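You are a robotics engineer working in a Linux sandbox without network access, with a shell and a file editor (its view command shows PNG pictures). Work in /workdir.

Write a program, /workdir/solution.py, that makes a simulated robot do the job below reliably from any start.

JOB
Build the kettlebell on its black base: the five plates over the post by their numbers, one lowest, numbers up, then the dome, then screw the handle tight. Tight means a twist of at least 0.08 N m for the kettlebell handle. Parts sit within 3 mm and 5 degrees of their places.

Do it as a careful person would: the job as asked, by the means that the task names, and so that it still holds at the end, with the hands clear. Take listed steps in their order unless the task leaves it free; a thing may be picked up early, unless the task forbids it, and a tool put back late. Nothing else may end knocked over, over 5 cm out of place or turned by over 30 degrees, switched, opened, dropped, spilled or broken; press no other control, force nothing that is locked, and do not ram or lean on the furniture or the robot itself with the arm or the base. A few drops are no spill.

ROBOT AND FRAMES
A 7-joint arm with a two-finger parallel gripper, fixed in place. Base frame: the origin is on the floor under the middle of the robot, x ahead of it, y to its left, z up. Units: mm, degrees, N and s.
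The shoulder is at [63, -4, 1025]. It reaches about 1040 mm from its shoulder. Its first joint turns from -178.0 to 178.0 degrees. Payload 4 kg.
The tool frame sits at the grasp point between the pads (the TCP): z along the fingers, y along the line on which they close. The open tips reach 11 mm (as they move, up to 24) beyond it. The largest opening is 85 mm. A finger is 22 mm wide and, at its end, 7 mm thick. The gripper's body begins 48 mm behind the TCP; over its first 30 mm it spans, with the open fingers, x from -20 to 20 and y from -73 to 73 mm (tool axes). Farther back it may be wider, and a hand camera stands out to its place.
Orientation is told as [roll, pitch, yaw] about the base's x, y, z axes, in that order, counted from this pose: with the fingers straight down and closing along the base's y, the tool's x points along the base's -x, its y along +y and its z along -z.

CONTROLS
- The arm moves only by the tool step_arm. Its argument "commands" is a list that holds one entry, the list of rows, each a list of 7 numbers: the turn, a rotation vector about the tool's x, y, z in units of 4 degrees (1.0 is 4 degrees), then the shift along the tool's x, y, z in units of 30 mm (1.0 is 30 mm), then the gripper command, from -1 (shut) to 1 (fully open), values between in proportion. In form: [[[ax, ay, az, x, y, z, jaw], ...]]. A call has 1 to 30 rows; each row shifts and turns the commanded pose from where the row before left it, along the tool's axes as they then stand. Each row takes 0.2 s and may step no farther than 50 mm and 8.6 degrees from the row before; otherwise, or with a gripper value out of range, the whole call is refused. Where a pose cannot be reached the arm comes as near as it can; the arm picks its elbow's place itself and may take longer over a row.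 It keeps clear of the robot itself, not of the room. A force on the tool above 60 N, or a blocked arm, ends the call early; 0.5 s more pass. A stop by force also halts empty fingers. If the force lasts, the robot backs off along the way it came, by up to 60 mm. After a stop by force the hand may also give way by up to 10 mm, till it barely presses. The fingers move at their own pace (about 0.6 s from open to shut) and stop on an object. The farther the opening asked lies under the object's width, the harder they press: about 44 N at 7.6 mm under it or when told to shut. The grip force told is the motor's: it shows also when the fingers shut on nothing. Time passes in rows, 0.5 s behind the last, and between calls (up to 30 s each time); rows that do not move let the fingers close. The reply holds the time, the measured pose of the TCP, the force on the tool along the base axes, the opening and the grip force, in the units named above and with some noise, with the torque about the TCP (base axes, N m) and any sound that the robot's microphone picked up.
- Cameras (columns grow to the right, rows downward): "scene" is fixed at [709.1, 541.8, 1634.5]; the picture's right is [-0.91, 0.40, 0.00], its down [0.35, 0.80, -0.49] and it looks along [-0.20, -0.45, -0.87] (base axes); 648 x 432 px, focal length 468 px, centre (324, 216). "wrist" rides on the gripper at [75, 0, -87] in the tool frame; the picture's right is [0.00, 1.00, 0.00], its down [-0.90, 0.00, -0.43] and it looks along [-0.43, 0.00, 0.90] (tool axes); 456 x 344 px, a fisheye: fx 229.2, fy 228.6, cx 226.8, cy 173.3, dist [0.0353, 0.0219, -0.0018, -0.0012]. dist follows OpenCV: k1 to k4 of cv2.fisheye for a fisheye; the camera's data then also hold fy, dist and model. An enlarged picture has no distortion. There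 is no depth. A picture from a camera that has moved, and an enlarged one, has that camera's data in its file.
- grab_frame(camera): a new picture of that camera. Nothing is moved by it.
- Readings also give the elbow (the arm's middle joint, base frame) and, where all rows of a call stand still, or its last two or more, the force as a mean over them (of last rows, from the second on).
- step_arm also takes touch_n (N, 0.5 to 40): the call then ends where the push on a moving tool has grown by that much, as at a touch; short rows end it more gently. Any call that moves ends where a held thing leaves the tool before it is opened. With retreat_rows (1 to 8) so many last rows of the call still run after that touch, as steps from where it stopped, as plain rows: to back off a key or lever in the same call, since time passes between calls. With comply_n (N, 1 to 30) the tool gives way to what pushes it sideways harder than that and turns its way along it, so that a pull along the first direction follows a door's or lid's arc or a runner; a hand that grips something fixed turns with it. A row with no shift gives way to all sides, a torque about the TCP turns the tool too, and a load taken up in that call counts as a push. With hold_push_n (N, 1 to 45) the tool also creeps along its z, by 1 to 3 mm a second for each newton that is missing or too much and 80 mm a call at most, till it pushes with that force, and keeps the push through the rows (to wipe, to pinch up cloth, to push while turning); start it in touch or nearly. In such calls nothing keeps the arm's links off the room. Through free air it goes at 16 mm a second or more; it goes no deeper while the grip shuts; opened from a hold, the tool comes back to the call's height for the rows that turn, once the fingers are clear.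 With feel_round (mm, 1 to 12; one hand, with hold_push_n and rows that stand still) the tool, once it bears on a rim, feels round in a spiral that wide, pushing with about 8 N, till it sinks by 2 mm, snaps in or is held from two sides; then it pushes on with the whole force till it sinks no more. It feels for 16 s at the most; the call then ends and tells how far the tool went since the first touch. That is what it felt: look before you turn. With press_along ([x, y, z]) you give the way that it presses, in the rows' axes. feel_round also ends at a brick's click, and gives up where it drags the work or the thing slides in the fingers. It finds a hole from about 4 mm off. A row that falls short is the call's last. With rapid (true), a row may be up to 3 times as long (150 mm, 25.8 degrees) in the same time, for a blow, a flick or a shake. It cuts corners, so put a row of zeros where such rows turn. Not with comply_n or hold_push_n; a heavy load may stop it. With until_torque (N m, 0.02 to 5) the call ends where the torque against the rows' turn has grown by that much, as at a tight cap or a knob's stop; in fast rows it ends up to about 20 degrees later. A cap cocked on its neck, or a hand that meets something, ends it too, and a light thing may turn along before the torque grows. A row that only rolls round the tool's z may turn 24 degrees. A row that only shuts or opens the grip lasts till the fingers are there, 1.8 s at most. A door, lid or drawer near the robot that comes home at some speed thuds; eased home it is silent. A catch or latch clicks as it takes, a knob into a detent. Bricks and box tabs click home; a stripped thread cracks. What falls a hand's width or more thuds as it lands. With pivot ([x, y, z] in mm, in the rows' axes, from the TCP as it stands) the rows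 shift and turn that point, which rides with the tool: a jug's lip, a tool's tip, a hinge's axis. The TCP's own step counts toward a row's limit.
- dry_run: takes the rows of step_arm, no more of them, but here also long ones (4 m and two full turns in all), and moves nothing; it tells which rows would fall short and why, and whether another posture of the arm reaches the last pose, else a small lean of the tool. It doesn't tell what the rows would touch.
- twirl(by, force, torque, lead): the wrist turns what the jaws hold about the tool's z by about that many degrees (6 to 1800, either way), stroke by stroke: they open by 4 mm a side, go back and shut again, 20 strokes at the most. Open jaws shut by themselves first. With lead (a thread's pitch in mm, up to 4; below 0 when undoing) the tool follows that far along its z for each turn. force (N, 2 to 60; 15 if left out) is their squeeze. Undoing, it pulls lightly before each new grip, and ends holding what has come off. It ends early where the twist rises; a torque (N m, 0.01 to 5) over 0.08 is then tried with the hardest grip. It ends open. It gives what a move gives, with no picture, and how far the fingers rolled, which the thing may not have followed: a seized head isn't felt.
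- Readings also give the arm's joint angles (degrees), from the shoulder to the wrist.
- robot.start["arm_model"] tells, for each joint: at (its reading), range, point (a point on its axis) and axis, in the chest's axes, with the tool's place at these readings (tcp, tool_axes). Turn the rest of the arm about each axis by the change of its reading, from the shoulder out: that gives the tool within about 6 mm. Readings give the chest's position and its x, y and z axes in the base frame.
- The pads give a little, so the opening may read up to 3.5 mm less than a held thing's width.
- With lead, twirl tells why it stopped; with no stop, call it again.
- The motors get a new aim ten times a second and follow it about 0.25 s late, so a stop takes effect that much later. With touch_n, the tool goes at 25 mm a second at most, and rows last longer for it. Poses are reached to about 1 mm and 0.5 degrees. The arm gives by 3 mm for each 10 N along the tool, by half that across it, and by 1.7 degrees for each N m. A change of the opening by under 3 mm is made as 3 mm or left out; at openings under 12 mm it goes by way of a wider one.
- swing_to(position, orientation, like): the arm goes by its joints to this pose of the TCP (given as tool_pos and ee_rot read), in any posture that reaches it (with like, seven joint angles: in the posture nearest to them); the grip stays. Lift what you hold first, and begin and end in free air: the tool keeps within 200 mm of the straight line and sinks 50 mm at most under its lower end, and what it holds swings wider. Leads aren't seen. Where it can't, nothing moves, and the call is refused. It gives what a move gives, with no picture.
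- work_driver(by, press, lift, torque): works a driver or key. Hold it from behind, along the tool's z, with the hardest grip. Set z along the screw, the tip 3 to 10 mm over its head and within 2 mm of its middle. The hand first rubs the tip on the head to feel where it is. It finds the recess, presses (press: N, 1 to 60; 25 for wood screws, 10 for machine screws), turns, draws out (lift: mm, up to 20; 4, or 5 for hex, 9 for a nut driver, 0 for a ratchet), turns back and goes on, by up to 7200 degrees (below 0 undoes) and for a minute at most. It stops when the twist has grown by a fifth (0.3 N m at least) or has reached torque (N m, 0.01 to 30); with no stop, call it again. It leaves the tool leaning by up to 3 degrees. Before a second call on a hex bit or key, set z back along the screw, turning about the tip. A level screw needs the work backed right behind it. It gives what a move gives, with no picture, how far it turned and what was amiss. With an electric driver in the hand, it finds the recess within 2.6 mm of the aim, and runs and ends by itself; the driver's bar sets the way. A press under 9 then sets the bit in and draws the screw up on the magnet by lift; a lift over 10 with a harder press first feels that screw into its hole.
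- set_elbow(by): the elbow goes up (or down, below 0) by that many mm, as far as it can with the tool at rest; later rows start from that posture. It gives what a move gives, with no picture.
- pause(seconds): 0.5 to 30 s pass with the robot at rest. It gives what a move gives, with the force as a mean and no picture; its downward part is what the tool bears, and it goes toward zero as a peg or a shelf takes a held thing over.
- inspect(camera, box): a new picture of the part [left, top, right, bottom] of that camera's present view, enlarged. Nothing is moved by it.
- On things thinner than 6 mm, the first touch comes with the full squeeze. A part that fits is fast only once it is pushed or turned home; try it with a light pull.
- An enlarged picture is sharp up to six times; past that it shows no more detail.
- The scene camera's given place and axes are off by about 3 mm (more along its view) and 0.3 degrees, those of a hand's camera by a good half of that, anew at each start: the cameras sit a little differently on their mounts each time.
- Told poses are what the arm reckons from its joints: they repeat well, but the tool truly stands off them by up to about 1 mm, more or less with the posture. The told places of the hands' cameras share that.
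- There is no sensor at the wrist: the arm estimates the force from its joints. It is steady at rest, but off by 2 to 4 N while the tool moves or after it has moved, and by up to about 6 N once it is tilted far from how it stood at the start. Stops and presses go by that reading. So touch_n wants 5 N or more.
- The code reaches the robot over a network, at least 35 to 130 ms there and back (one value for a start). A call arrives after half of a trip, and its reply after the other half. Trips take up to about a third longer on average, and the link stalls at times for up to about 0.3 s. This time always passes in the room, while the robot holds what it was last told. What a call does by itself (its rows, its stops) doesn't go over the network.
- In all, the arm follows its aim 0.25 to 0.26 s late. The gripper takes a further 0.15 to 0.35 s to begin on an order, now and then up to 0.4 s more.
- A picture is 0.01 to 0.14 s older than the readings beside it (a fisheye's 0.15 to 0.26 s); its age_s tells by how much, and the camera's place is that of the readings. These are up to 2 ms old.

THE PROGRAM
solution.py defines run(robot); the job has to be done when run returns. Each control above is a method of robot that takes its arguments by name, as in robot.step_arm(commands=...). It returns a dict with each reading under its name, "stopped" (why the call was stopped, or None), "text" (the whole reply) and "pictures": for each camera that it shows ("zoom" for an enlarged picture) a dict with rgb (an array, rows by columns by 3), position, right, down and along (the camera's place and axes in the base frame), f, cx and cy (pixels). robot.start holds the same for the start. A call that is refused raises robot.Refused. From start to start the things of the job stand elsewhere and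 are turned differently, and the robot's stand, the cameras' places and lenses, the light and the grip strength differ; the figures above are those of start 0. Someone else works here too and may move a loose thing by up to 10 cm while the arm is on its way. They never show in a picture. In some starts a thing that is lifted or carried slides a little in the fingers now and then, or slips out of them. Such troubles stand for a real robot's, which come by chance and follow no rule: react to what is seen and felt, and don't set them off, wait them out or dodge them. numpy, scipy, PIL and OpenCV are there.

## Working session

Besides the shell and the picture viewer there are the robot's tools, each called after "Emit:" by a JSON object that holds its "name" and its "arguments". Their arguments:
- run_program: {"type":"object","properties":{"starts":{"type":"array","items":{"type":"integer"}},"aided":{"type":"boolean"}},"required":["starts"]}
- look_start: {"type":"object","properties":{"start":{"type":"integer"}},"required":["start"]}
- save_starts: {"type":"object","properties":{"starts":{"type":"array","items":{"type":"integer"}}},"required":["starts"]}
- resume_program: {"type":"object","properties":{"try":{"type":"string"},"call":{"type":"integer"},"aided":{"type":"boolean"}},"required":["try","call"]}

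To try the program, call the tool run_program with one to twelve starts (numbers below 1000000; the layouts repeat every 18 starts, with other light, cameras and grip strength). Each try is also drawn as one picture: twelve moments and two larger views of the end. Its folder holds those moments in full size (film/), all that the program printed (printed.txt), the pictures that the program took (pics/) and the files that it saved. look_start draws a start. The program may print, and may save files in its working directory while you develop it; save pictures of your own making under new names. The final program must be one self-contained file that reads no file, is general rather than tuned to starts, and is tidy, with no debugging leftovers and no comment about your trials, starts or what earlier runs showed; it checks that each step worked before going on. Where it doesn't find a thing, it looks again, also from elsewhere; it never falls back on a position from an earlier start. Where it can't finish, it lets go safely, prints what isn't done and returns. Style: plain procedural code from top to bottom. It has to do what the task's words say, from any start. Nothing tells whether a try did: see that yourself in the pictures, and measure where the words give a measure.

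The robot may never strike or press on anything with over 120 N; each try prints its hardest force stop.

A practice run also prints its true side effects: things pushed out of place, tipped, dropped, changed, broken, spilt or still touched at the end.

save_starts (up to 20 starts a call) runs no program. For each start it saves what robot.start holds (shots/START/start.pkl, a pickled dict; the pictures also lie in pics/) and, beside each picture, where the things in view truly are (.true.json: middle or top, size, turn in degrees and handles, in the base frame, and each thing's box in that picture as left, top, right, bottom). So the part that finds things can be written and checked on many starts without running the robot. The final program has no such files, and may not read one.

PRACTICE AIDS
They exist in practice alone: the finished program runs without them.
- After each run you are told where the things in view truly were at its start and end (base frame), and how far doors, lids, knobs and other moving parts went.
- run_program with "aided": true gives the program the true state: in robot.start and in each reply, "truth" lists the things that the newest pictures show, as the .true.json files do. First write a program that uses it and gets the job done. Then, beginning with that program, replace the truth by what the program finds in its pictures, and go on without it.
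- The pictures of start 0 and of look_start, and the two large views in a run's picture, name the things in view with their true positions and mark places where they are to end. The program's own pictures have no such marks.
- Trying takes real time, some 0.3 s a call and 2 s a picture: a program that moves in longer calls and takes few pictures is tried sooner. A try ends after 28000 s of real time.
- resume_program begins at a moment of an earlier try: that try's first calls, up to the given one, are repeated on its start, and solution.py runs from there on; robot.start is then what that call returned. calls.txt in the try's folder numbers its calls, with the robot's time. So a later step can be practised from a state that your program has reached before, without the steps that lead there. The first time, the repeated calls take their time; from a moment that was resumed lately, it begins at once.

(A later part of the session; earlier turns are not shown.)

```bash
cd /workdir && sed -n 1,520p dev/act.py
```

```text
# ---------------------------------------------------------------- moving the hand
# A hand pose has the tool's axes, and its origin at GRIP_POINT between the fingertips. Its heading is the
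# direction in which the camera stands out; its lean is a level vector, as long as the angle of the fingers.

GRIP_POINT = np.array([0.0, 0.0, 23.0])
FINGER_WIDTH, FINGER_THICKNESS = 22.0, 7.0
FINGERS_DOWN = np.diag([-1.0, 1.0, -1.0])
WRIST, NEAREST, REACH = np.array([0.0, 0.0, -332.5]), 250.0, 728.0
LOOKING_LEAN, UNREACHABLE = 32.0, 5000
TRAVEL = COUNTER + POST_HEIGHT + 27
AREAS = [((340, 20), (860, 500)), ((340, -400), (860, 80))]
VIEWPOINTS = [(400, 50, COUNTER + 350), (330, -170, COUNTER + 350), (330, 260, COUNTER + 350)]
BODY_BALLS = [(0, 0, -113, 42), (-45, 0, -125, 22), (80, 0, -124, 28), (0, 0, -180, 46), (0, 0, -255, 46), (*WRIST, 52)]


class Mishap(Exception):
    """A step did not come out as planned."""


def hand_axes(heading, lean):
    return turn(np.cross(unit(lean), Z), np.linalg.norm(lean)) @ turn(Z, heading - 180) @ FINGERS_DOWN


def heading_and_lean(pose):
    lean = (180 - tilt_of(pose)) * unit(pose[:3, 2] * [1, 1, 0])
    return bearing(hand_axes(0, np.zeros(3)) @ hand_axes(0, lean).T @ pose[:3, 0]), lean


def leaning_hand(position, heading, lean=LOOKING_LEAN):
    return pose_of(position, hand_axes(heading, lean * direction(heading)))


def azimuth(arm, point):
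    return bearing(point - arm.shoulder)


def tool_pose(reading):
    axes = Rotation.from_euler('xyz', reading['ee_rot'], degrees=True).as_matrix() @ FINGERS_DOWN
    return pose_of(reading['tool_pos'], axes)


def hand_pose(arm):
    return tool_pose(arm.reading) @ pose_of(GRIP_POINT)


def within_reach(arm, pose):
    """The pose, with the fingers leaning outward as far as the arm's length demands."""
    axis = np.cross(direction(azimuth(arm, pose[:3, 3])), Z)
    for angle in range(0, 30):
        eased = pose_of(pose[:3, 3], turn(axis, angle) @ pose[:3, :3])
        if np.linalg.norm(place(eased, WRIST) - arm.shoulder) < REACH:
            return eased
    raise Mishap('a place is out of reach')


def clearance(arm, pose, opening, but=None):
    """The gap between the hand at a pose and what stands about; the fingertips may rest on the counter."""
    y = opening / 2
    finger = np.array([(11, y + 7, 0, -8), (-11, y + 7, 0, -8), (0, y + 5, -24, 12), (0, y + 18, -48, 15),
                       (0, y / 2 + 37, -70, 15), (0, 54, -92, 15)])
    balls = np.vstack([BODY_BALLS, finger, finger * [1, -1, 1, 1]])
    centres, radii = place(pose, balls[:, :3]), balls[:, 3]
    gap = np.min(centres[:, 2] - radii - COUNTER)
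    for name, part in arm.known.items():
        if name != but:
            shape = shape_of(name)
            if name == 'base':
                shape = np.r_[shape, edge([(0, 0, 0), (0, 0, POST_HEIGHT - 4)], tube=6)]
            distance = np.linalg.norm(centres[:, None] - place(part, shape[:, :3]), axis=2)
            gap = min(gap, np.min(distance - radii[:, None] - np.abs(shape[:, 6])))
    return gap


def send(arm, rows, **options):
    """Run rows of turn (degrees) and shift (mm) along the tool's axes; tells whether they were stopped."""
    jaw = arm.opening / 42.5 - 1
    rows = [[*(float(v) / 4 for v in row[:3]), *(float(v) / 30 for v in row[3:]), float(jaw)] for row in rows]
    stopped = None
    while rows and not stopped:
        arm.reading = arm.robot.step_arm(commands=[rows[:30]], **options)
        rows, stopped = rows[30:], arm.reading['stopped']
    if arm.held and arm.reading['width'] < arm.held.width - 8:
        arm.fallen[arm.held.name] = middle_of(arm.held.name, held_pose(arm))
        arm.held = None
        raise Mishap('the part slipped out of the fingers')
    if stopped and not options:
        raise Mishap(stopped)
    return bool(stopped)


def move(arm, goal, step=40.0, **options):
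    """Move the hand's grip point straight to a pose, turning it the way that spares the last joint."""
    here = hand_pose(arm)
    (head0, lean0), (head1, lean1) = heading_and_lean(here), heading_and_lean(goal)
    head0, head1 = (azimuth(arm, p[:3, 3]) + wrap(h - azimuth(arm, p[:3, 3])) for p, h in ((here, head0), (goal, head1)))
    shift = goal[:3, 3] - here[:3, 3]
    count = max(np.linalg.norm(shift) / step, (abs(head1 - head0) + np.linalg.norm(lean1 - lean0)) / 8)
    pace = np.ones(int(count) + 1) if options or count < 1 else np.r_[0.5, np.ones(int(count)), 0.5]
    rows = []
    for share in np.cumsum(pace) / pace.sum():
        there = pose_of(goal[:3, 3] - (1 - share) * shift,
                        hand_axes(head0 + share * (head1 - head0), lean0 + share * (lean1 - lean0)))
        change = pose_of(GRIP_POINT) @ np.linalg.inv(here) @ there @ pose_of(-GRIP_POINT)
        rows.append([*Rotation.from_matrix(change[:3, :3]).as_rotvec(degrees=True), *change[:3, 3]])
        here = there
    stopped = send(arm, rows if options else rows + [np.zeros(6)], **options)
    if not options and np.linalg.norm(hand_pose(arm)[:3, 3] - goal[:3, 3]) > 12:
        raise Mishap('the arm fell short of a pose')
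    return stopped


def settle(arm, goal, step=40.0):
    """Move to a pose and take up what the arm's friction and sag leave over."""
    for _ in range(4):
        move(arm, goal, step)
        error = np.linalg.inv(goal) @ hand_pose(arm)
        if np.linalg.norm(error[:3, 3]) < 0.6 and Rotation.from_matrix(error[:3, :3]).magnitude() < np.radians(0.6):
            break


def travel(arm, goal, step=40.0):
    """Rise clear of the post, then go over to a pose."""
    here = hand_pose(arm)
    if here[2, 3] < TRAVEL - 10 and np.linalg.norm(goal[:2, 3] - here[:2, 3]) > 25:
        move(arm, within_reach(arm, at_height(here, TRAVEL)), step)
    move(arm, within_reach(arm, goal), step)


def unfold(arm):
    """Swing to the first viewpoint, into the posture with the elbow up and the wrist bent down."""
    here = hand_pose(arm)
    if here[2, 3] < COUNTER + 250:
        drawn_in = min(60, np.linalg.norm(here[:2, 3]) - 400) * direction(azimuth(arm, here[:3, 3]))
        rise(arm)
        move(arm, within_reach(arm, shifted(at_height(here, COUNTER + 260), -drawn_in)))
    goal = leaning_hand(VIEWPOINTS[0], 0) @ pose_of(-GRIP_POINT)
    angles = Rotation.from_matrix(goal[:3, :3] @ FINGERS_DOWN).as_euler('xyz', degrees=True)
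    arm.reading = arm.robot.swing_to(position=goal[:3, 3].tolist(), orientation=angles.tolist(),
                                     like=[azimuth(arm, goal[:3, 3]), 0, 0, 100, 0, 50, 0])


def straighten(arm):
    """Unfold the arm if its elbow has swung far out or its wrist has flipped over."""
    joints = arm.reading['joint angles']
    if abs(joints[2]) > 60 or abs(joints[4]) > 70 or joints[5] < 0:
        unfold(arm)


def lower(arm, height, slack=3.0, step=2.5):
    """Go down gently till something is touched within slack of a height or below; returns the height reached."""
    start = hand_pose(arm)
    for push in (6, 9):
        if not move(arm, at_height(start, height - slack - 7), step, touch_n=push):
            return -np.inf
        if hand_pose(arm)[2, 3] < height + slack:
            break
    return hand_pose(arm)[2, 3]


def set_opening(arm, opening):
    arm.opening = opening
    if opening:
        arm.held = None
    send(arm, [np.zeros(6)] * 2)


# ---------------------------------------------------------------- looking

def photograph(arm, points):
    """An enlarged picture from the hand's camera that takes in these points."""
    tool = tool_pose(arm.reading)
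    eye = tool @ arm.mount
    uv = project(dict(arm.lens, right=eye[:3, 0], down=eye[:3, 1], along=eye[:3, 2], position=eye[:3, 3]), points)
    size = np.array(arm.lens['rgb'].shape[1::-1])
    low = uv.min(0).clip(0, size - 60)
    box = [*low, *uv.max(0).clip(low + 60, size)]
    cam = dict(arm.robot.inspect(camera='wrist', box=[int(v) for v in box])['pictures']['zoom'])
    cam.update(position=cam['position'] + tool[:3, :3] @ arm.offset, tool=tool, width=arm.reading['width'],
               log=cv2.GaussianBlur(np.log(cam['rgb'].astype(np.float32) + 12), (0, 0), 0.8))
    return cam


def around(point, radius):
    return point + np.array(arc(radius, 0))


def follow_leads(arm, views, name, rests, loose=False):
    """Take a closer look at the likeliest places of a part in these pictures; returns its pose or None."""
    leads = [lead for cam, area in views for lead in likely_poses(cam, name, rests, *area)]
    tried, best = [], (None, 0.64)
    for _, lead in sorted(leads, key=lambda lead: -lead[0]):
        middle = middle_of(name, lead)
        if best[1] < 0.78 and len(tried) < 4 and all(np.linalg.norm(middle - other) > 40 for other in tried):
            tried.append(middle)
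            cam = photograph(arm, around(middle, 110))
            pose, share = spot(cam, name, rests, middle[:2] - 45, middle[:2] + 45, loose)
            note('lead', name, np.round(middle), loose, round(share, 2), None if pose is None else (np.round(middle_of(name, pose), 1), round(tilt_of(pose))))
            if share > best[1]:
                best = pose, share
    return best[0]


def search_counter(arm, views, name, height):
    """A part's pose from pictures of the whole counter, or None; a fallen one may also be propped or on the stack."""
    rests = resting(name, height)
    if name == 'handle':
        pose = follow_leads(arm, views, name, rests)
    else:
        pose, share = max((spot(cam, name, rests, *area) for cam, area in views), key=lambda found: found[1])
        note('search', name, round(share, 2), None if pose is None else np.round(middle_of(name, pose)))
        pose = pose if share > (0.7 if name in arm.fallen else 0.55) else None
    if pose is None and name in arm.fallen and height == COUNTER:
        lost = np.array([*arm.fallen[name][:2], COUNTER])
        view = photograph(arm, around(lost, 200)), (lost[:2] - 140, lost[:2] + 140)
        pose = follow_leads(arm, [view], name, fallen_poses(name, seat_height(len(arm.stacked))), loose=True)
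    return pose


def survey(arm, wanted, height=COUNTER):
    """Look over the whole counter, from one viewpoint after another, till the wanted parts are found."""
    beside_stack = [post_top(arm) + [-30, side, 125] for side in (-170, 170)] if 'base' in arm.known else []
    for viewpoint in VIEWPOINTS + beside_stack:
        travel(arm, at_height(hand_pose(arm), max(hand_pose(arm)[2, 3], TRAVEL + 30)))
        move(arm, leaning_hand(viewpoint, 0))
        views = [(photograph(arm, [(u, v, COUNTER) for u in np.linspace(low[0] - 30, high[0] + 60, 3)
                                   for v in (low[1] - 60, high[1] + 60)]), (low, high)) for low, high in AREAS]
        found = {name: search_counter(arm, views, name, height) for name in wanted}
        arm.known.update({name: pose for name, pose in found.items() if pose is not None})
        wanted = [name for name, pose in found.items() if pose is None]
        if not wanted:
            return
    raise Mishap(f'cannot find {wanted}')


def look_at(arm, name, height=COUNTER):
    """From where the hand is, find a part near its last known place; returns its pose and the picture."""
    last, rests = middle_of(name, arm.known[name]), resting(name, height)
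    loose = name in arm.fallen and height == COUNTER
    for reach in (25, 120):
        cam = photograph(arm, around(last, 65 + reach))
        pose, share = spot(cam, name, rests + [arm.known[name]] * loose, last[:2] - reach, last[:2] + reach, loose)
        note('look', name, reach, round(share, 2), None if pose is None else (np.round(middle_of(name, pose), 1), round(tilt_of(pose))))
        if share > 0.6:
            arm.known[name] = pose
            return pose, cam
    if height == COUNTER and name != 'base':
        del arm.known[name]
    raise Mishap(f'{name} is no longer where it was')


def calibrate(arm, name):
    """Find how far the camera sits off its told place, by viewing one plate from three headings."""
    if name not in arm.known:
        survey(arm, [name])
    rows, seen = [], []
    for swing in (-75, 75, 0):
        middle = arm.known[name][:3, 3]
        travel(arm, leaning_hand([middle[0], middle[1], TRAVEL], azimuth(arm, middle) + swing))
        pose, cam = look_at(arm, name)
        seen.append(fit([cam], name, pose, rise=10, start=1.5)[0][:3, 3] - COUNTER * Z)
        rows.append(np.c_[X, Y, -cam['tool'][:3, :3]])
    rows, seen = np.vstack(rows), np.concatenate(seen)
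    solution = np.linalg.lstsq(rows, seen, rcond=None)[0]
    note('calibrate', np.round(solution, 1), np.round(rows @ solution - seen, 1))
    if np.abs(rows @ solution - seen).max() > 2:
        raise Mishap('the views of the plate disagree')
    arm.offset = arm.offset + solution[2:]
    arm.known[name][:3, 3] = [*solution[:2], COUNTER]


def seat_height(count):
    """The height of the stack's top with so many parts on the base."""
    return COUNTER + BASE_HEIGHT + PLATE_HEIGHT * min(count, 5) + DOME_HEIGHT * (count > 5)


def top_of_stack(arm):
    """The name of the stack's top part and the height on which it rests."""
    return (arm.stacked[-1], seat_height(len(arm.stacked) - 1)) if arm.stacked else ('base', COUNTER)


def move_stack_to(arm, point):
    for name, height in zip(['base', *arm.stacked], [COUNTER, *map(seat_height, range(6))]):
        arm.known[name] = pose_of([point[0], point[1], height], arm.known.get(name, np.eye(4))[:3, :3])


def find_stack(arm):
    name, height = top_of_stack(arm)
    survey(arm, [name], height)
    move_stack_to(arm, arm.known[name][:3, 3])


def check_stack(arm):
    """With an empty hand over the post: see that the top part sits round the post, and note where that is."""
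    name, height = top_of_stack(arm)
    post = arm.known['base'][:3, 3]
    travel(arm, leaning_hand([post[0], post[1], TRAVEL + 10], azimuth(arm, post)))
    pose, cam = look_at(arm, name, height)
    if np.linalg.norm(pose[:2, 3] - post[:2]) > 8:
        post = pose[:3, 3]
        move_stack_to(arm, post)
        travel(arm, leaning_hand([post[0], post[1], TRAVEL + 10], azimuth(arm, post)))
        pose, cam = look_at(arm, name, height)
    if name != 'dome':
        pose, _ = fit([cam], name, pose, rise=10, start=1.5)
    tip = find_tip(cam, np.array([*pose[:2, 3], COUNTER + POST_HEIGHT]))
    note('stack', name, np.round(pose[:3, 3], 1), height, tip if tip is None else np.round(tip, 1))
    if tip is None or np.linalg.norm(tip[:2] - pose[:2, 3]) > 2.5 or abs(pose[2, 3] - height) > 4:
        raise Mishap(f'{name} does not sit round the post')
    move_stack_to(arm, tip)


# ---------------------------------------------------------------- picking up

DOME_SHOULDER, WINDOW_WALL, HANDLE_ROLL, BAR_DEPTH, TIPPING_LEAN = 12.0, 37.5, 8.0, 21.0, 55.0
HUB_WIDTH, BOSS_WIDTH, BAR_WIDTH, LYING_HEIGHT = 34.0, 40.5, 20.5, 44.0
PITCH, THREAD_LEAD_IN, STROKE_END, FIRST_STROKE, TIGHT = 2.0, 7.0, -110.0, 265.0, 0.25
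ABOVE_HANDLE = COUNTER + POST_HEIGHT + BAR_HEIGHT + 14
FARTHEST, TRIES = 682.0, 9

Grip = namedtuple('Grip', 'pose width opening use')


def corner_grip(point, heading, lean):
    """A leaning hand with the lower corners of its fingertips beside a point, to take a low part as deep as can be."""
    corner = point + np.interp(lean, [0, 28, 32, TIPPING_LEAN], [-11, -2, -2, 2]) * direction(heading)
    return leaning_hand(corner, heading, lean) @ pose_of(FINGER_WIDTH / 2 * X)


def plate_grips(name, level, use):
    """Through both windows; or, only to shift the plate, by the rim outside one window."""
    band = PLATE_RADIUS[name] - WINDOW_WALL
    for heading in bearing(level[:3, 0]) + np.array([90, -90]):
        for lean in (32, 30, 28, 0, TIPPING_LEAN):
            fits = lean == TIPPING_LEAN if use == 'tip' else 28 <= lean <= 32
            yield Grip(corner_grip(level[:3, 3], heading, lean), HUB_WIDTH, HUB_WIDTH + 9, use if fits else 'shift')
        camera_below = corner_grip(level[:3, 3], heading, 32) @ pose_of(np.zeros(3), turn(Z, 180))
        yield Grip(camera_below, HUB_WIDTH, HUB_WIDTH + 9, 'shift')
        for lean, side in product((0, 32), (1, -1)):
            yield Grip(corner_grip(place(level, side * (WINDOW_WALL + band / 2) * X), heading, lean), band, band + 12, 'shift')


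def dome_grips(level, outward):
    for swing, lean in product(range(-140, 141, 20), (32, 30, 28, 0)):
        pose = corner_grip(place(level, DOME_SHOULDER * Z), outward + swing, lean)
        yield Grip(pose, BOSS_WIDTH, BOSS_WIDTH + 8.5, 'stack' if lean else 'shift')


def tube_grip(point, heading, lean, use):
    """A grip round the tube of the lying handle, with the fingertips down to the counter."""
    axes = hand_axes(heading, lean)
    corner = np.abs(axes[2, :2]) @ [FINGER_WIDTH / 2, BAR_WIDTH / 2 + 6 + FINGER_THICKNESS]
    pose = pose_of(point + axes[:, 2] * (COUNTER + corner - point[2]) / axes[2, 2], axes)
    return Grip(pose, BAR_WIDTH, BAR_WIDTH + 11.5, use)


def handle_grips(level, outward, use):
    """By the bar; or, only to shift the lying handle, by a side of its ring."""
    bar, hub = place(level, BAR_HEIGHT * Z), -unit(level[:3, 2] * [1, 1, 0])
    for heading in bearing(level[:3, 0]) + np.array([0, 180]):
        off = np.radians(outward - heading)
        lean = 28 * np.cos(off) * direction(heading)
        if tilt_of(level) < 45:
            for share, fit_for in ((0, use), (1, 'shift')):
                yield Grip(pose_of(bar - BAR_DEPTH * Z, hand_axes(heading, share * lean)), BAR_WIDTH, BAR_WIDTH + 11.5, fit_for)
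            continue
        yield tube_grip(bar, heading, HANDLE_ROLL * hub, use)
        yield tube_grip(bar, heading, lean + HANDLE_ROLL * np.sin(off) * direction(heading + 90), 'shift')
        for side, share in product((1, -1), (0, 1)):
            along = bearing(place(level, [side * 49.2, 0, 71.2]) - place(level, [side * 44.8, 0, 50]))
            along += 180 * (wrap(heading - bearing(level[:3, 0])) ** 2 > 1)
            lean = share * 28 * np.cos(np.radians(outward - along)) * direction(along)
            yield tube_grip(place(level, [side * 47, 0, 60.5]), along, lean, 'last resort')


def grips_on(arm, name, pose, use):
    """The ways to take a part that lies at a pose; those that don't serve the wanted use can only shift it."""
    level, outward = levelled(name, pose), azimuth(arm, middle_of(name, pose))
    grips = (handle_grips(level, outward, use) if name == 'handle' else
             dome_grips(level, outward) if name == 'dome' else plate_grips(name, level, use))
    return [grip._replace(pose=pose @ np.linalg.inv(level) @ grip.pose) for grip in grips]


def awkwardness(arm, pose, opening, but=None):
    """A cost of a hand's pose; above UNREACHABLE it cannot be taken."""
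    heading, lean = heading_and_lean(pose)
    swing, gap = abs(wrap(heading - azimuth(arm, pose[:3, 3]))), clearance(arm, pose, opening, but)
    stretch = np.linalg.norm(place(pose, WRIST) - arm.shoulder)
    failed = sum(np.abs(pose - other)[:3].max(0) @ [40, 40, 40, 1] < 25 for other in arm.blocked)
    slant = np.linalg.norm(lean)
    possible = swing < 155 and slant < 72 and gap > -8 and NEAREST < stretch < REACH + 4
    return swing + 20 * max(0, 8 - gap) + 300 * (gap < 1) + 400 * failed + 10 * max(0, slant - 56) + UNREACHABLE * (not possible)


def choose_grip(arm, name, pose, use):
    """The best grip on a part, and its place in the list of grips."""
    grips = grips_on(arm, name, pose, use)
    costs = [round(awkwardness(arm, grip.pose, grip.opening, name), -1) + 300 * (grip.use != use) for grip in grips]
    return grips[np.argmin(costs)], np.argmin(costs)


def view_part(arm, name, use):
    """Go over a part and look at it, following it if it has moved; returns its pose and the picture."""
    straighten(arm)
    if name not in arm.known:
        survey(arm, [name])
    for _ in range(3):
        last, up = middle_of(name, arm.known[name]), upward(name, arm.known[name])
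        grip, _ = choose_grip(arm, name, arm.known[name], use)
        view = leaning_hand([*last[:2], max(TRAVEL, last[2] + 85)], heading_and_lean(grip.pose)[0])
        if name == 'handle':
            aside = 110 * grip.pose[:3, 1] * np.sign(grip.pose[:3, 1] @ (arm.shoulder - last))
            view = at_height(shifted(grip.pose, aside * (tilt_of(arm.known[name]) < 45)), view[2, 3] + 10)
        elif name == 'dome' and up[2] < 0.75:
            view = shifted(grip.pose, 60 * up + 20 * Z)
        arm.opening = grip.opening
        travel(arm, at_height(view, max(view[2, 3], last[2] + 85)))
        if view[2, 3] < last[2] + 85:
            move(arm, within_reach(arm, view))
        pose, cam = look_at(arm, name)
        if np.linalg.norm(middle_of(name, pose) - last) < 20:
            return pose, cam
    raise Mishap(f'{name} does not keep still')


def approach(arm, name, use):
    """Choose a grip, bring the hand close over it and look again; returns the part's pose and the grip."""
    pose, cam = view_part(arm, name, use)
    if name in PLATE_RADIUS and read_number(cam, pose) == 0:
        use = 'tip'
    grip, choice = choose_grip(arm, name, pose, use)
    note('choice', name, choice, grip.use, round(awkwardness(arm, grip.pose, grip.opening, name)), round(clearance(arm, grip.pose, grip.opening, name), 1))
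    if awkwardness(arm, grip.pose, grip.opening, name) > UNREACHABLE:
        raise Mishap(f'{name} cannot be reached')
    arm.opening, upright = grip.opening, name == 'handle' and tilt_of(pose) < 45
    near = within_reach(arm, shifted(grip.pose, (48 if upright else 32) * upward(name, pose)))
    if np.abs(near - hand_pose(arm))[:3, :3].max() > 0.15 or not lies_level(name, pose):
        move(arm, within_reach(arm, at_height(near, max(hand_pose(arm)[2, 3], near[2, 3]))))
    move(arm, near)
    cams = [cam] * (name == 'handle' or not lies_level(name, pose)) + [photograph(arm, around(middle_of(name, pose), 75))]
    pose, share = fit(cams, name, pose, rise=5, lean=5, start=3)
    note('free', name, round(share, 2), np.round(middle_of(name, pose), 1), round(tilt_of(pose), 1))
    if lies_level(name, pose):
        pose, share = fit(cams, name, levelled(name, pose), rise=0.5, start=2)
    note('close', name, round(share, 2), np.round(middle_of(name, pose), 1))
    if share < 0.5:
        raise Mishap(f'{name} is not under the fingers')
    arm.known[name] = pose
    return pose, grips_on(arm, name, pose, use)[choice]


def upward(name, pose):
    """The direction that would be straight up if the part lay level."""
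    return pose[:3, :3] @ levelled(name, pose)[2, :3]


def pick_up(arm, name, use):
    """Grip a part as deep as it goes; arm.held.use tells what the grip that could be had is good for."""
    pose, grip = approach(arm, name, use)
    upright = name == 'handle' and tilt_of(pose) < 45
    up, spare = upward(name, pose), 2.0 if name == 'dome' else 0.5
    settle(arm, shifted(grip.pose, (36 if upright else 18) * up))
    arm.blocked.append(grip.pose)
    if lies_level(name, pose) and not upright:
        short = lower(arm, grip.pose[2, 3]) - grip.pose[2, 3]
        move(arm, shifted(grip.pose, (np.clip(short, -4, 20) + spare) * up))
    else:
        move(arm, shifted(grip.pose, spare * up), 3, touch_n=8)
        short = (hand_pose(arm)[:3, 3] - grip.pose[:3, 3]) @ up - spare
    note('touch', name, round(short, 1))
    if abs(short) > 4:
        raise Mishap(f'the fingers did not get down beside {name}')
    set_opening(arm, 0)
    note('grip', name, arm.reading['width'], round(grip.width, 1), np.round(hand_pose(arm)[:3, 3] - grip.pose[:3, 3], 1))
    if abs(arm.reading['width'] - grip.width) > 3:
        raise Mishap(f'the grip on {name} failed')
    arm.blocked.pop()
    inside = np.linalg.inv(hand_pose(arm)) @ pose
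    inside[1, 3] = (np.linalg.inv(grip.pose) @ pose)[1, 3]
    arm.held = SimpleNamespace(name=name, width=arm.reading['width'], opening=grip.opening, use=grip.use,
                               inside=inside, home=levelled(name, pose))
    del arm.known[name]
    if name == 'dome' and 'handle' in arm.known:
        away = min((pose[:3, 3] - spine_of(arm.known['handle'])) * [1, 1, 0], key=np.linalg.norm)
        if np.linalg.norm(away) < 60:
            move(arm, shifted(hand_pose(arm), (62 - np.linalg.norm(away)) * unit(away) + 2 * Z), 4)


def held_pose(arm):
    return hand_pose(arm) @ arm.held.inside


def hand_for(arm, position, heading):
    """The hand's pose that holds the part level with its origin at a position."""
    axes = leaning_hand(position, heading, LOOKING_LEAN * (arm.held.name != 'handle'))[:3, :3]
    axes = rotation_between(axes @ arm.held.inside[:3, 2], Z) @ axes
    return pose_of(position - axes @ arm.held.inside[:3, 3], axes)


def see_held(arm):
    """Measure how the held part sits in the hand; returns the picture."""
    name, pose = arm.held.name, held_pose(arm)
    cam = photograph(arm, around(middle_of(name, pose), 72 if name == 'handle' else 62))
    pose, share = best_fit([cam], name, pose, rise=4, lean=4)
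    inside = np.linalg.inv(cam['tool'] @ pose_of(GRIP_POINT)) @ pose
    note('held', name, round(share, 2), np.round(inside[:3, 3] - arm.held.inside[:3, 3], 1),
         np.round(Rotation.from_matrix(inside[:3, :3] @ arm.held.inside[:3, :3].T).as_rotvec(degrees=True), 1))
    if share < 0.5:
        raise Mishap(f'cannot see how {name} sits in the hand')
    arm.held.inside = inside
    return cam


def hand_at(arm, pose):
    """The hand's pose that puts the held part at a pose."""
    return pose @ np.linalg.inv(arm.held.inside)


def rise(arm):
```

```bash
cd /workdir && sed -n 520,1033p dev/act.py
```

```text
def rise(arm):
    """Go straight up, till the fingers and what they hold are clear of the post."""
    hand = hand_pose(arm)
    hanging = max(0, hand[2, 3] - lowest_point(arm.held.name, held_pose(arm)) - 12) if arm.held else 0
    if hand[2, 3] < TRAVEL + hanging:
        move(arm, within_reach(arm, at_height(hand, TRAVEL + hanging)), 20)


def carry(arm, goal):
    """Bring the hand over a pose, with the held part as low as what stands along the way allows."""
    name, ends = arm.held.name, (hand_pose(arm), goal)
    path = np.linspace(*(middle_of(name, hand @ arm.held.inside) for hand in ends), 30)
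    tops = [highest_point(other, pose) for other, pose in arm.known.items()
            if np.linalg.norm((path - middle_of(other, pose))[:, :2], axis=1).min() < (155 if name == 'handle' else 122)]
    hanging = max(hand[2, 3] - lowest_point(name, hand @ arm.held.inside) for hand in ends)
    height = max(ends[0][2, 3], max([COUNTER + LYING_HEIGHT, *tops]) + 16 + hanging)
    for hand in ends:
        move(arm, within_reach(arm, at_height(hand, height)), 25)


def set_down(arm, goal):
    """Lower the held part at a pose on the counter till it bears, and open the fingers."""
    name, hand = arm.held.name, hand_at(arm, goal)
    settle(arm, shifted(hand, 16 * Z), 20)
    short = lower(arm, hand[2, 3], 12) - hand[2, 3]
    note('set down', name, round(short, 1))
    if abs(short) > 6:
        arm.fallen[name] = middle_of(name, goal)
    if short < -12:
        lower(arm, COUNTER)
    move(arm, shifted(hand_pose(arm), 0.7 * Z))
    set_opening(arm, arm.held.opening + 12 * (name == 'handle'))
    arm.known[name] = goal


def free_place(arm, name):
    """Of the places where the plates lay at first, a near and empty one that is well clear of the stack."""
    others = [middle_of(other, pose) for other, pose in arm.known.items() if other != name]

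    def merit(point):
        room = min(np.linalg.norm((point - other)[:2]) for other in others)
        return (min(np.linalg.norm((point - post_top(arm))[:2]), 300) - 0.3 * abs(point[1] + 100)
                - max(0, np.linalg.norm((point - arm.shoulder)[:2]) - 540) - 20 * max(0, 125 - room))

    return max((point + [x, y, 0] for point in arm.places for x in (20, 0) for y in (0, -30, 30)), key=merit)


def lay_out(arm):
    """Set the held part down in a free place, level and turned so that it is easy to take."""
    name, home, target = arm.held.name, arm.held.home, free_place(arm, arm.held.name)
    goals = []
    for swing in (0, 180) if name == 'handle' else (40, 140, 220, 320):
        goal = pose_of(home[:3, 3], turn(Z, azimuth(arm, target) + swing - bearing(home[:3, 0])) @ home[:3, :3])
        goals.append(shifted(goal, (target - middle_of(name, goal)) * [1, 1, 0]))
    goal = min(goals, key=lambda goal: awkwardness(arm, hand_at(arm, goal), arm.held.opening))
    carry(arm, hand_at(arm, goal))
    set_down(arm, goal)
    rise(arm)


def tip_over(arm):
    """Roll a plate that is held number down past the upright, stand it on its rim and let it sink over."""
    name, target = arm.held.name, free_place(arm, arm.held.name)
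    ends = [leaning_hand(target + 40 * (Z - direction(heading)), heading, 5 - TIPPING_LEAN)
            for heading in azimuth(arm, target) + np.array([90, -90])]
    end = max(ends, key=lambda hand: np.linalg.norm(place(hand, -150 * Z) - post_top(arm)) - 20 * max(0, 20 - clearance(arm, hand, 43)))
    rise(arm)
    heading = heading_and_lean(end)[0]
    move(arm, leaning_hand([*end[:2, 3], TRAVEL], heading, TIPPING_LEAN), 25)
    move(arm, at_height(end, TRAVEL))
    goal = end @ arm.held.inside
    set_down(arm, shifted(goal, (COUNTER - lowest_point(name, goal)) * Z))
    del arm.known[name]
    arm.fallen[name] = target
    move(arm, shifted(hand_pose(arm), 100 * direction(heading) - 12 * Z), 8)
    move(arm, at_height(hand_pose(arm), TRAVEL + 60))
    unfold(arm)


def dome_is_upside_down(arm):
    """Lying on its boss, the dome shows its rim well above the counter, away from the stack."""
    pose = arm.known.get('dome')
    return (pose is not None and lowest_point('dome', pose) > COUNTER + 12
            and np.linalg.norm((pose[:3, 3] - post_top(arm))[:2]) > 60)


def turn_dome_over(arm):
    """Put a finger under the rim of the upturned dome, pinch the rim, roll the dome over and lay it down."""
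    middle = at_height(view_part(arm, 'dome', 'stack')[0], COUNTER + 25)[:3, 3]
    arm.fallen['dome'] = arm.known.pop('dome')[:3, 3]
    ways = [[pose_of(middle - 21 * direction(way), hand_axes(way + side, 50 * direction(way))) for side in (90, -90)]
            for way in azimuth(arm, middle) + np.arange(-60, 61, 20)]
    grip, rolled = min(ways, key=lambda ends: sum(awkwardness(arm, shifted(hand, 8 * Z), 36) for hand in ends))
    ahead, across = unit(grip[:3, 2] * [1, 1, 0]), grip[:3, 1] * np.sign(grip[2, 1])
    arm.opening = 36
    move(arm, at_height(shifted(grip, -25 * ahead), TRAVEL))
    settle(arm, shifted(grip, -25 * ahead), 20)
    move(arm, grip, 4)
    move(arm, shifted(grip, 25 * across), 4)
    set_opening(arm, 0)
    note('dome pinch', arm.reading['width'], arm.reading['force'])
    move(arm, shifted(grip, 25 * across + 45 * Z), 8)
    note('dome pinch', arm.reading['width'], arm.reading['force'])
    move(arm, shifted(rolled, 25 * across + 45 * Z))
    note('dome down', lower(arm, COUNTER + 35, 30), arm.reading['width'])
    set_opening(arm, 36)
    move(arm, shifted(hand_pose(arm), -45 * ahead - 10 * Z), 5)
    unfold(arm)


# ---------------------------------------------------------------- plates and dome

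def post_top(arm):
    return np.array([*arm.known['base'][:2, 3], COUNTER + POST_HEIGHT])


def from_post(arm, distance, height):
    """A point on the held part's side of the post, no farther from it than the part is."""
    away = (held_pose(arm)[:3, 3] - post_top(arm)) * [1, 1, 0]
    return post_top(arm) + height * Z + min(np.linalg.norm(away), distance) * unit(away)


def bring_beside_stack(arm):
    """Carry the held part to the stack's side; returns how far it has slid in the fingers on the way."""
    side, outward = from_post(arm, 165, 0), azimuth(arm, post_top(arm))
    to_post = wrap(bearing(post_top(arm) - side) - outward)
    carry(arm, hand_for(arm, side, outward + to_post - np.clip(to_post, -55, 55)))
    before = arm.held.inside
    see_held(arm)
    return (before[:3, 3] - arm.held.inside[:3, 3]) @ before[:3, 2]


def lift_over_post(arm):
    """See whether the stack still stands where it did, and lift the held part over the post."""
    (name, height), post = top_of_stack(arm), post_top(arm)
    try:
        seen = look_at(arm, name, height)[0][:3, 3]
        move_stack_to(arm, seen if np.linalg.norm((seen - post)[:2]) > 6 else post)
        beside = from_post(arm, 85, 14)
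    except Mishap:
        beside = from_post(arm, 400, 14)
    for point in (beside, post_top(arm) + 14 * Z):
        move(arm, hand_for(arm, point, azimuth(arm, post_top(arm))), 25)


def aim_at_post(arm):
    """Bring the held part's hole just over the post, by sighting the post through it."""
    lift_over_post(arm)
    heading, blind = azimuth(arm, post_top(arm)), 0
    for _ in range(7):
        settle(arm, hand_for(arm, post_top(arm) + 14 * Z, heading))
        cam = see_held(arm)
        tip = find_tip(cam, post_top(arm), (arm.held.name, held_pose(arm)))
        if tip is None:
            blind += 1
            if blind > 1:
                return False
            continue
        move_stack_to(arm, tip)
        note('aim', np.round(tip, 1), np.round(held_pose(arm)[:3, 3] - tip, 1), round(tilt_of(held_pose(arm)), 1))
        if np.linalg.norm(held_pose(arm)[:2, 3] - tip[:2]) < 2 and tilt_of(held_pose(arm)) < 2.5:
            settle(arm, hand_for(arm, tip + 5 * Z, heading))
            return True
    return False


def press_down(arm, count, **options):
    send(arm, [np.zeros(6)] * count, hold_push_n=10, press_along=(-hand_pose(arm)[2, :3]).tolist(), **options)


def slide_down_post(arm):
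    """Lower the held part along the post till it rests on the stack."""
    seat = seat_height(len(arm.stacked))
    for _ in range(4):
        lower(arm, hand_pose(arm)[2, 3] - held_pose(arm)[2, 3] + seat, step=3.5)
        gap = held_pose(arm)[2, 3] - seat
        note('down', round(gap, 1), arm.reading['force'])
        if -3.5 < gap < 11:
            return
        if gap < 0:
            break
        if gap + seat > COUNTER + POST_HEIGHT - 3:
            press_down(arm, 3, feel_round=4)
        else:
            press_down(arm, 5, comply_n=4)
    raise Mishap(f'{arm.held.name} did not go down the post')


def landed_on_post(arm, name):
    """Find a part that was lost; tells whether it sits in its place on the stack after all."""
    survey(arm, [name])
    pose, post = arm.known[name], post_top(arm)
    if abs(pose[2, 3] - seat_height(len(arm.stacked))) > 8 or tilt_of(pose) > 10:
        return False
    arm.stacked.append(name)
    move_stack_to(arm, pose[:3, 3])
    try:
        check_stack(arm)
        return True
    except Mishap:
        arm.stacked.pop()
        move_stack_to(arm, post)
        arm.known[name] = pose
        return False


def stack_part(arm, name):
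    if name in arm.stacked:
        arm.stacked.pop()
        arm.fallen[name] = arm.known.pop(name)[:3, 3]
    if name in arm.fallen:
        if name not in arm.known and landed_on_post(arm, name):
            return
    elif not arm.stack_seen:
        find_post(arm)
    if name == 'dome' and dome_is_upside_down(arm):
        turn_dome_over(arm)
    for allowed_slide in (2.3, 2.3, 2.3, 7, 7):
        pick_up(arm, name, 'stack')
        if arm.held.use == 'stack' and bring_beside_stack(arm) < allowed_slide:
            break
        (tip_over if arm.held.use == 'tip' else lay_out)(arm)
    else:
        raise Mishap(f'{name} cannot be taken the right way')
    if not aim_at_post(arm):
        arm.stack_seen = False
        find_stack(arm)
        if not aim_at_post(arm):
            raise Mishap('the post is not under the hole')
    slide_down_post(arm)
    pose = held_pose(arm)
    move(arm, shifted(hand_pose(arm), Z))
    set_opening(arm, arm.held.opening)
    arm.stacked.append(name)
    arm.known[name] = pose
    check_stack(arm)
    arm.stack_seen = True


# ---------------------------------------------------------------- the handle

def upend_handle(arm):
    """Roll the handle, held as it lay, about its bar and stand it on its hub."""
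    home, target = arm.held.home, free_place(arm, 'handle')
    heading = heading_and_lean(hand_pose(arm))[0]
    side = np.sign(np.cross(direction(heading), -home[:3, 2])[2])
    goals = [pose_of(target, turn(Z, bearing(home[:3, 0]) + azimuth(arm, target) + side * swing - heading))
             for swing in (35, 50, 20)]
    goal = max(goals, key=lambda goal: min(clearance(arm, shifted(hand_at(arm, goal), 30 * Z), 44), 30))
    note('upend', side, [round(clearance(arm, shifted(hand_at(arm, g), 30 * Z), 44)) for g in goals])
    move(arm, shifted(hand_pose(arm), 70 * Z), 20)
    move(arm, shifted(hand_at(arm, goal), 24 * Z), 20)
    see_held(arm)
    set_down(arm, goal)
    hand = hand_pose(arm)
    move(arm, shifted(hand, -45 * unit(hand[:3, 2] * [1, 1, 0])), 15)
    unfold(arm)


def stand_handle_ready(arm):
    """Get the handle to stand on its hub in a free place, where it can be taken from straight above."""
    if 'handle' not in arm.known:
        survey(arm, ['handle'])
    for _ in range(4):
        pose = arm.known['handle']
        in_place = lies_level('handle', pose) and np.linalg.norm((middle_of('handle', pose) - free_place(arm, 'handle'))[:2]) < 70
        if in_place and tilt_of(pose) < 45:
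            return
        pick_up(arm, 'handle', 'upend' if in_place else 'shift')
        (upend_handle if arm.held.use == 'upend' and tilt_of(arm.held.home) > 45 else lay_out)(arm)
    raise Mishap('the handle cannot be stood up')


def twist(arm, angle, per_row=6.0, **options):
    """Turn the hand clockwise about its axis, following the thread down; tells whether the torque stopped it."""
    count = int(np.ceil(abs(angle) / per_row))
    return send(arm, [[0, 0, angle / count, 0, 0, PITCH * angle / count / 360]] * count, **options)


def swing_left(arm):
    """How much farther the hand may turn clockwise."""
    return wrap(heading_and_lean(hand_pose(arm))[0] - azimuth(arm, post_top(arm))) - STROKE_END


def hold_handle_over_post(arm):
    """Take the upright handle, hold it just over the post and see that neither has moved."""
    stand_handle_ready(arm)
    find_post(arm)
    pick_up(arm, 'handle', 'screw')
    if tilt_of(arm.held.home) > 45 or arm.held.use != 'screw':
        raise Mishap('the handle does not stand ready')
    post = post_top(arm)
    heading = azimuth(arm, post) + STROKE_END + FIRST_STROKE
    carry(arm, hand_for(arm, from_post(arm, 165, 0), heading))
    for point in (from_post(arm, 120, 22), post + 22 * Z):
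        move(arm, within_reach(arm, hand_for(arm, point, heading)), 25)
    settle(arm, hand_for(arm, post + 14 * Z, heading))
    cam, planned = photograph(arm, around(post + 40 * Z, 70)), held_pose(arm)
    pose, share = best_fit([cam], 'handle', planned, rise=0.5, lean=0.3)
    dome, seen = best_fit([dict(cam, tube=spine_of(pose))], 'dome', arm.known['dome'], rise=0.5)
    note('over post', round(share, 2), np.round(pose[:3, 3] - planned[:3, 3], 1), round(seen, 2), np.round(dome[:2, 3] - post[:2], 1))
    if seen < 0.5 or np.linalg.norm(dome[:2, 3] - post[:2]) > 4:
        arm.stack_seen = False
        raise Mishap('the stack is not under the handle')
    if share < 0.55 or np.linalg.norm(pose[:2, 3] - planned[:2, 3]) > 6:
        raise Mishap('the handle has slid in the fingers')


def thread_holds(arm):
    """Pull lightly at the handle; tells whether it stayed on the post."""
    before = hand_pose(arm)[2, 3]
    send(arm, [[0, 0, 0, 0, 0, -3]] * 5 + [np.zeros(6)] * 2, touch_n=30)
    note('pull', round(hand_pose(arm)[2, 3] - before, 1), arm.reading['force'])
    if hand_pose(arm)[2, 3] > before + 4 and arm.reading['force'][2] > -11:
        return False
    send(arm, [[0, 0, 0, 0, 0, 3]] * 3, touch_n=30)
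    return True


def start_thread(arm):
    """Set the handle on the post, feeling for the hole if need be, and turn it till the thread holds it."""
    hold_handle_over_post(arm)
    above, post = hand_pose(arm), post_top(arm)
    for feel in (False, True):
        landed = lower(arm, above[2, 3] - 14 - THREAD_LEAD_IN, 5)
        note('on post', np.round(held_pose(arm)[:3, 3] - post, 1), arm.reading['force'])
        if landed == -np.inf:
            arm.stack_seen = False
            raise Mishap('the handle missed the post')
        if feel and held_pose(arm)[2, 3] > post[2] - 3:
            press_down(arm, 3, feel_round=5)
            note('felt', np.round(held_pose(arm)[:3, 3] - post, 1), arm.reading['force'])
        stopped = twist(arm, swing_left(arm), hold_push_n=8, until_torque=0.6)
        note('first stroke', stopped, np.round(held_pose(arm)[:3, 3] - post, 1), arm.reading['force'])
        if thread_holds(arm):
            return let_go_of_bar(arm)
        move(arm, at_height(hand_pose(arm), above[2, 3]), 10)
        settle(arm, above)
    raise Mishap('the thread did not catch')


def let_go_of_bar(arm):
    """Open the fingers, note how the handle on the post is turned, and rise above it."""
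    hand = hand_pose(arm)
    arm.known['handle'] = pose_of(post_top(arm) - (THREAD_LEAD_IN + 4) * Z, turn(Z, heading_and_lean(hand)[0]))
    set_opening(arm, 50)
    move(arm, within_reach(arm, at_height(hand, ABOVE_HANDLE)), 20)


def see_handle_on_post(arm):
    """From the side, find how the handle stands on the post; returns the gap between it and the dome."""
    post, last = post_top(arm), arm.known['handle']
    outward = azimuth(arm, post)
    heading = max((outward - 90, outward + 90), key=lambda h: abs((direction(h) - direction(outward)) @ last[:3, 1]))
    view = post - 110 * direction(outward) + 35 * direction(heading)
    move(arm, within_reach(arm, at_height(hand_pose(arm), ABOVE_HANDLE)))
    move(arm, leaning_hand([*view[:2], ABOVE_HANDLE], heading, 0))
    cam = photograph(arm, around(middle_of('handle', last), 85))
    for yaws in ([0], range(-90, 90, 12)):
        pose, share = max((best_fit([cam], 'handle', last @ pose_of(np.zeros(3), turn(Z, yaw)), rise=5) for yaw in yaws),
                          key=lambda found: found[1])
        sight, off = middle_of('handle', pose) - cam['position'], post - pose[:3, 3]
        pose = shifted(pose, sight * (off[:2] @ sight[:2]) / (sight[:2] @ sight[:2]))
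        note('on the post', round(share, 2), np.round(off, 1), np.round(pose[:3, 3] - [*post[:2], seat_height(6)], 1),
             round(wrap(bearing(pose[:3, 0]) - bearing(last[:3, 0])), 1))
        if share > 0.55 and np.linalg.norm(off[:2]) < 8 and np.linalg.norm((pose[:3, 3] - post)[:2]) < 3.5:
            arm.known['handle'] = pose_of([*post[:2], pose[2, 3]], pose[:3, :3])
            return pose[2, 3] - seat_height(6)
    find_stack(arm)
    arm.known['handle'] = pose_of([*post_top(arm)[:2], last[2, 3]], last[:3, :3])
    raise Mishap('the handle is not seen on the post')


def grip_bar(arm):
    """Grip the handle on the post from the heading that leaves the longest stroke."""
    straighten(arm)
    post, pose = post_top(arm), arm.known['handle']
    start = azimuth(arm, post) + STROKE_END + 85
    axes = hand_axes(start + (bearing(pose[:3, 0]) - start) % 180, np.zeros(3))
    grip = pose_of(place(pose, (BAR_HEIGHT - BAR_DEPTH) * Z), axes)
    move(arm, within_reach(arm, at_height(grip, ABOVE_HANDLE)))
    settle(arm, at_height(grip, ABOVE_HANDLE - 8))
    if move(arm, grip, 5, touch_n=15):
        raise Mishap('the fingers did not get down beside the bar')
    set_opening(arm, 0)
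    if abs(arm.reading['width'] - BAR_WIDTH) > 3:
        raise Mishap('the grip on the bar failed')


def standing_torque(arm):
    """The torque about the vertical, as a mean of a few readings at rest."""
    readings = [arm.robot.pause(seconds=0.5)['torque'][2] for _ in range(4)]
    note('torque', readings)
    return np.mean(readings)


def turn_home(arm):
    """Turn on a little from a stop and open the fingers; returns the torque that the handle was bearing."""
    twist(arm, 12, 1.5)
    loaded = standing_torque(arm)
    set_opening(arm, 50)
    return loaded - standing_torque(arm)


def tighten(arm):
    """Screw the handle down, stroke by stroke, till it bears a firm twist and is seen to sit on the dome."""
    see_handle_on_post(arm)
    for _ in range(12):
        grip_bar(arm)
        stopped = twist(arm, swing_left(arm), until_torque=0.3)
        note('stroke', stopped, round(swing_left(arm), 1), arm.reading['force'], arm.reading['torque'], arm.reading['width'])
        tight = stopped and turn_home(arm) > TIGHT
        let_go_of_bar(arm)
        if tight and see_handle_on_post(arm) < 2.5:
            return
    raise Mishap('the handle does not get tight')


# ---------------------------------------------------------------- the job

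def set_up(robot):
    start = robot.start
    lens = start['pictures']['wrist']
    eye = pose_of(lens['position'], np.c_[lens['right'], lens['down'], lens['along']])
    shoulder = np.array(start['chest position']) + [start['arm_model']['point'][0][0], 0, 0]
    return SimpleNamespace(robot=robot, reading=start, lens=lens, mount=np.linalg.inv(tool_pose(start)) @ eye,
                           offset=np.zeros(3), shoulder=shoulder, opening=85, held=None, known={}, stacked=[],
                           places=[], blocked=[], fallen={}, stack_seen=False)


def find_parts(arm):
    """Look the counter over; what is missed now is sought again when its turn comes."""
    unfold(arm)
    try:
        survey(arm, [*PLATE_RADIUS, 'base', 'dome', 'handle'])
    except Mishap as trouble:
        print(trouble)
    arm.places = [arm.known[name][:3, 3].copy() for name in PLATE_RADIUS if name in arm.known]
    if not arm.places:
        raise Mishap('no plate is to be seen')
    arm.stack_seen = 'base' in arm.known


def fetch_stack(arm):
    """Lift the base a little by its post and bring it near enough for an upright hand."""
    post, outward = post_top(arm), azimuth(arm, post_top(arm))
    shift = (FARTHEST - 20 - np.linalg.norm((post - arm.shoulder)[:2])) * direction(outward)
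    grip = corner_grip(post - 12 * Z, outward, LOOKING_LEAN)
    arm.opening = 30
    settle(arm, shifted(grip, 20 * Z))
    if move(arm, grip, 5, touch_n=12):
        raise Mishap('the fingers did not get down beside the post')
    set_opening(arm, 0)
    if arm.reading['width'] < 8:
        raise Mishap('the grip on the post failed')
    for step in (10 * Z, 10 * Z + shift, shift):
        move(arm, shifted(grip, step), 6)
    note('fetch', arm.reading['width'], arm.reading['force'])
    set_opening(arm, 40)
    rise(arm)
    move_stack_to(arm, post + shift)


def find_post(arm):
    if not arm.stack_seen:
        find_stack(arm)
    arm.stack_seen = False
    check_stack(arm)
    if np.linalg.norm((post_top(arm) - arm.shoulder)[:2]) > FARTHEST:
        fetch_stack(arm)
        check_stack(arm)
    arm.stack_seen = True


def draw_back(arm):
    """After a mishap: set down what is held, free the fingers and rise clear."""
    try:
        if arm.held:
            lay_out(arm)
    except Mishap:
        if arm.held:
            arm.fallen[arm.held.name] = held_pose(arm)[:3, 3]
            lower(arm, COUNTER)
    set_opening(arm, max(arm.opening, min(arm.reading['width'] + 12, 85)))
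    rise(arm)
    straighten(arm)


def attempt(arm, task, step, *arguments):
    """Try a step till it works, a few times at most, drawing back after each mishap."""
    for _ in range(TRIES):
        try:
            step(arm, *arguments)
            return True
        except (Mishap, arm.robot.Refused) as trouble:
            print(f'{task}: {trouble}')
        for _ in range(3):
            try:
                draw_back(arm)
                break
            except (Mishap, arm.robot.Refused) as trouble:
                print(f'drawing back: {trouble}')
    return False


def run(robot):
    arm = set_up(robot)
    steps = [('find the parts', find_parts), ('calibrate the camera', calibrate, 1), ('find the post', find_post),
             *((f'stack plate {number}', stack_part, number) for number in PLATE_RADIUS),
             ('put on the dome', stack_part, 'dome'), ('start the handle on its thread', start_thread),
             ('screw the handle tight', tighten), ('move the hand clear', unfold)]
    while steps and attempt(arm, *steps[0]):
        steps.pop(0)
    print('Not done: ' + ', '.join(step[0] for step in steps) if steps else 'The kettlebell is built.')
```

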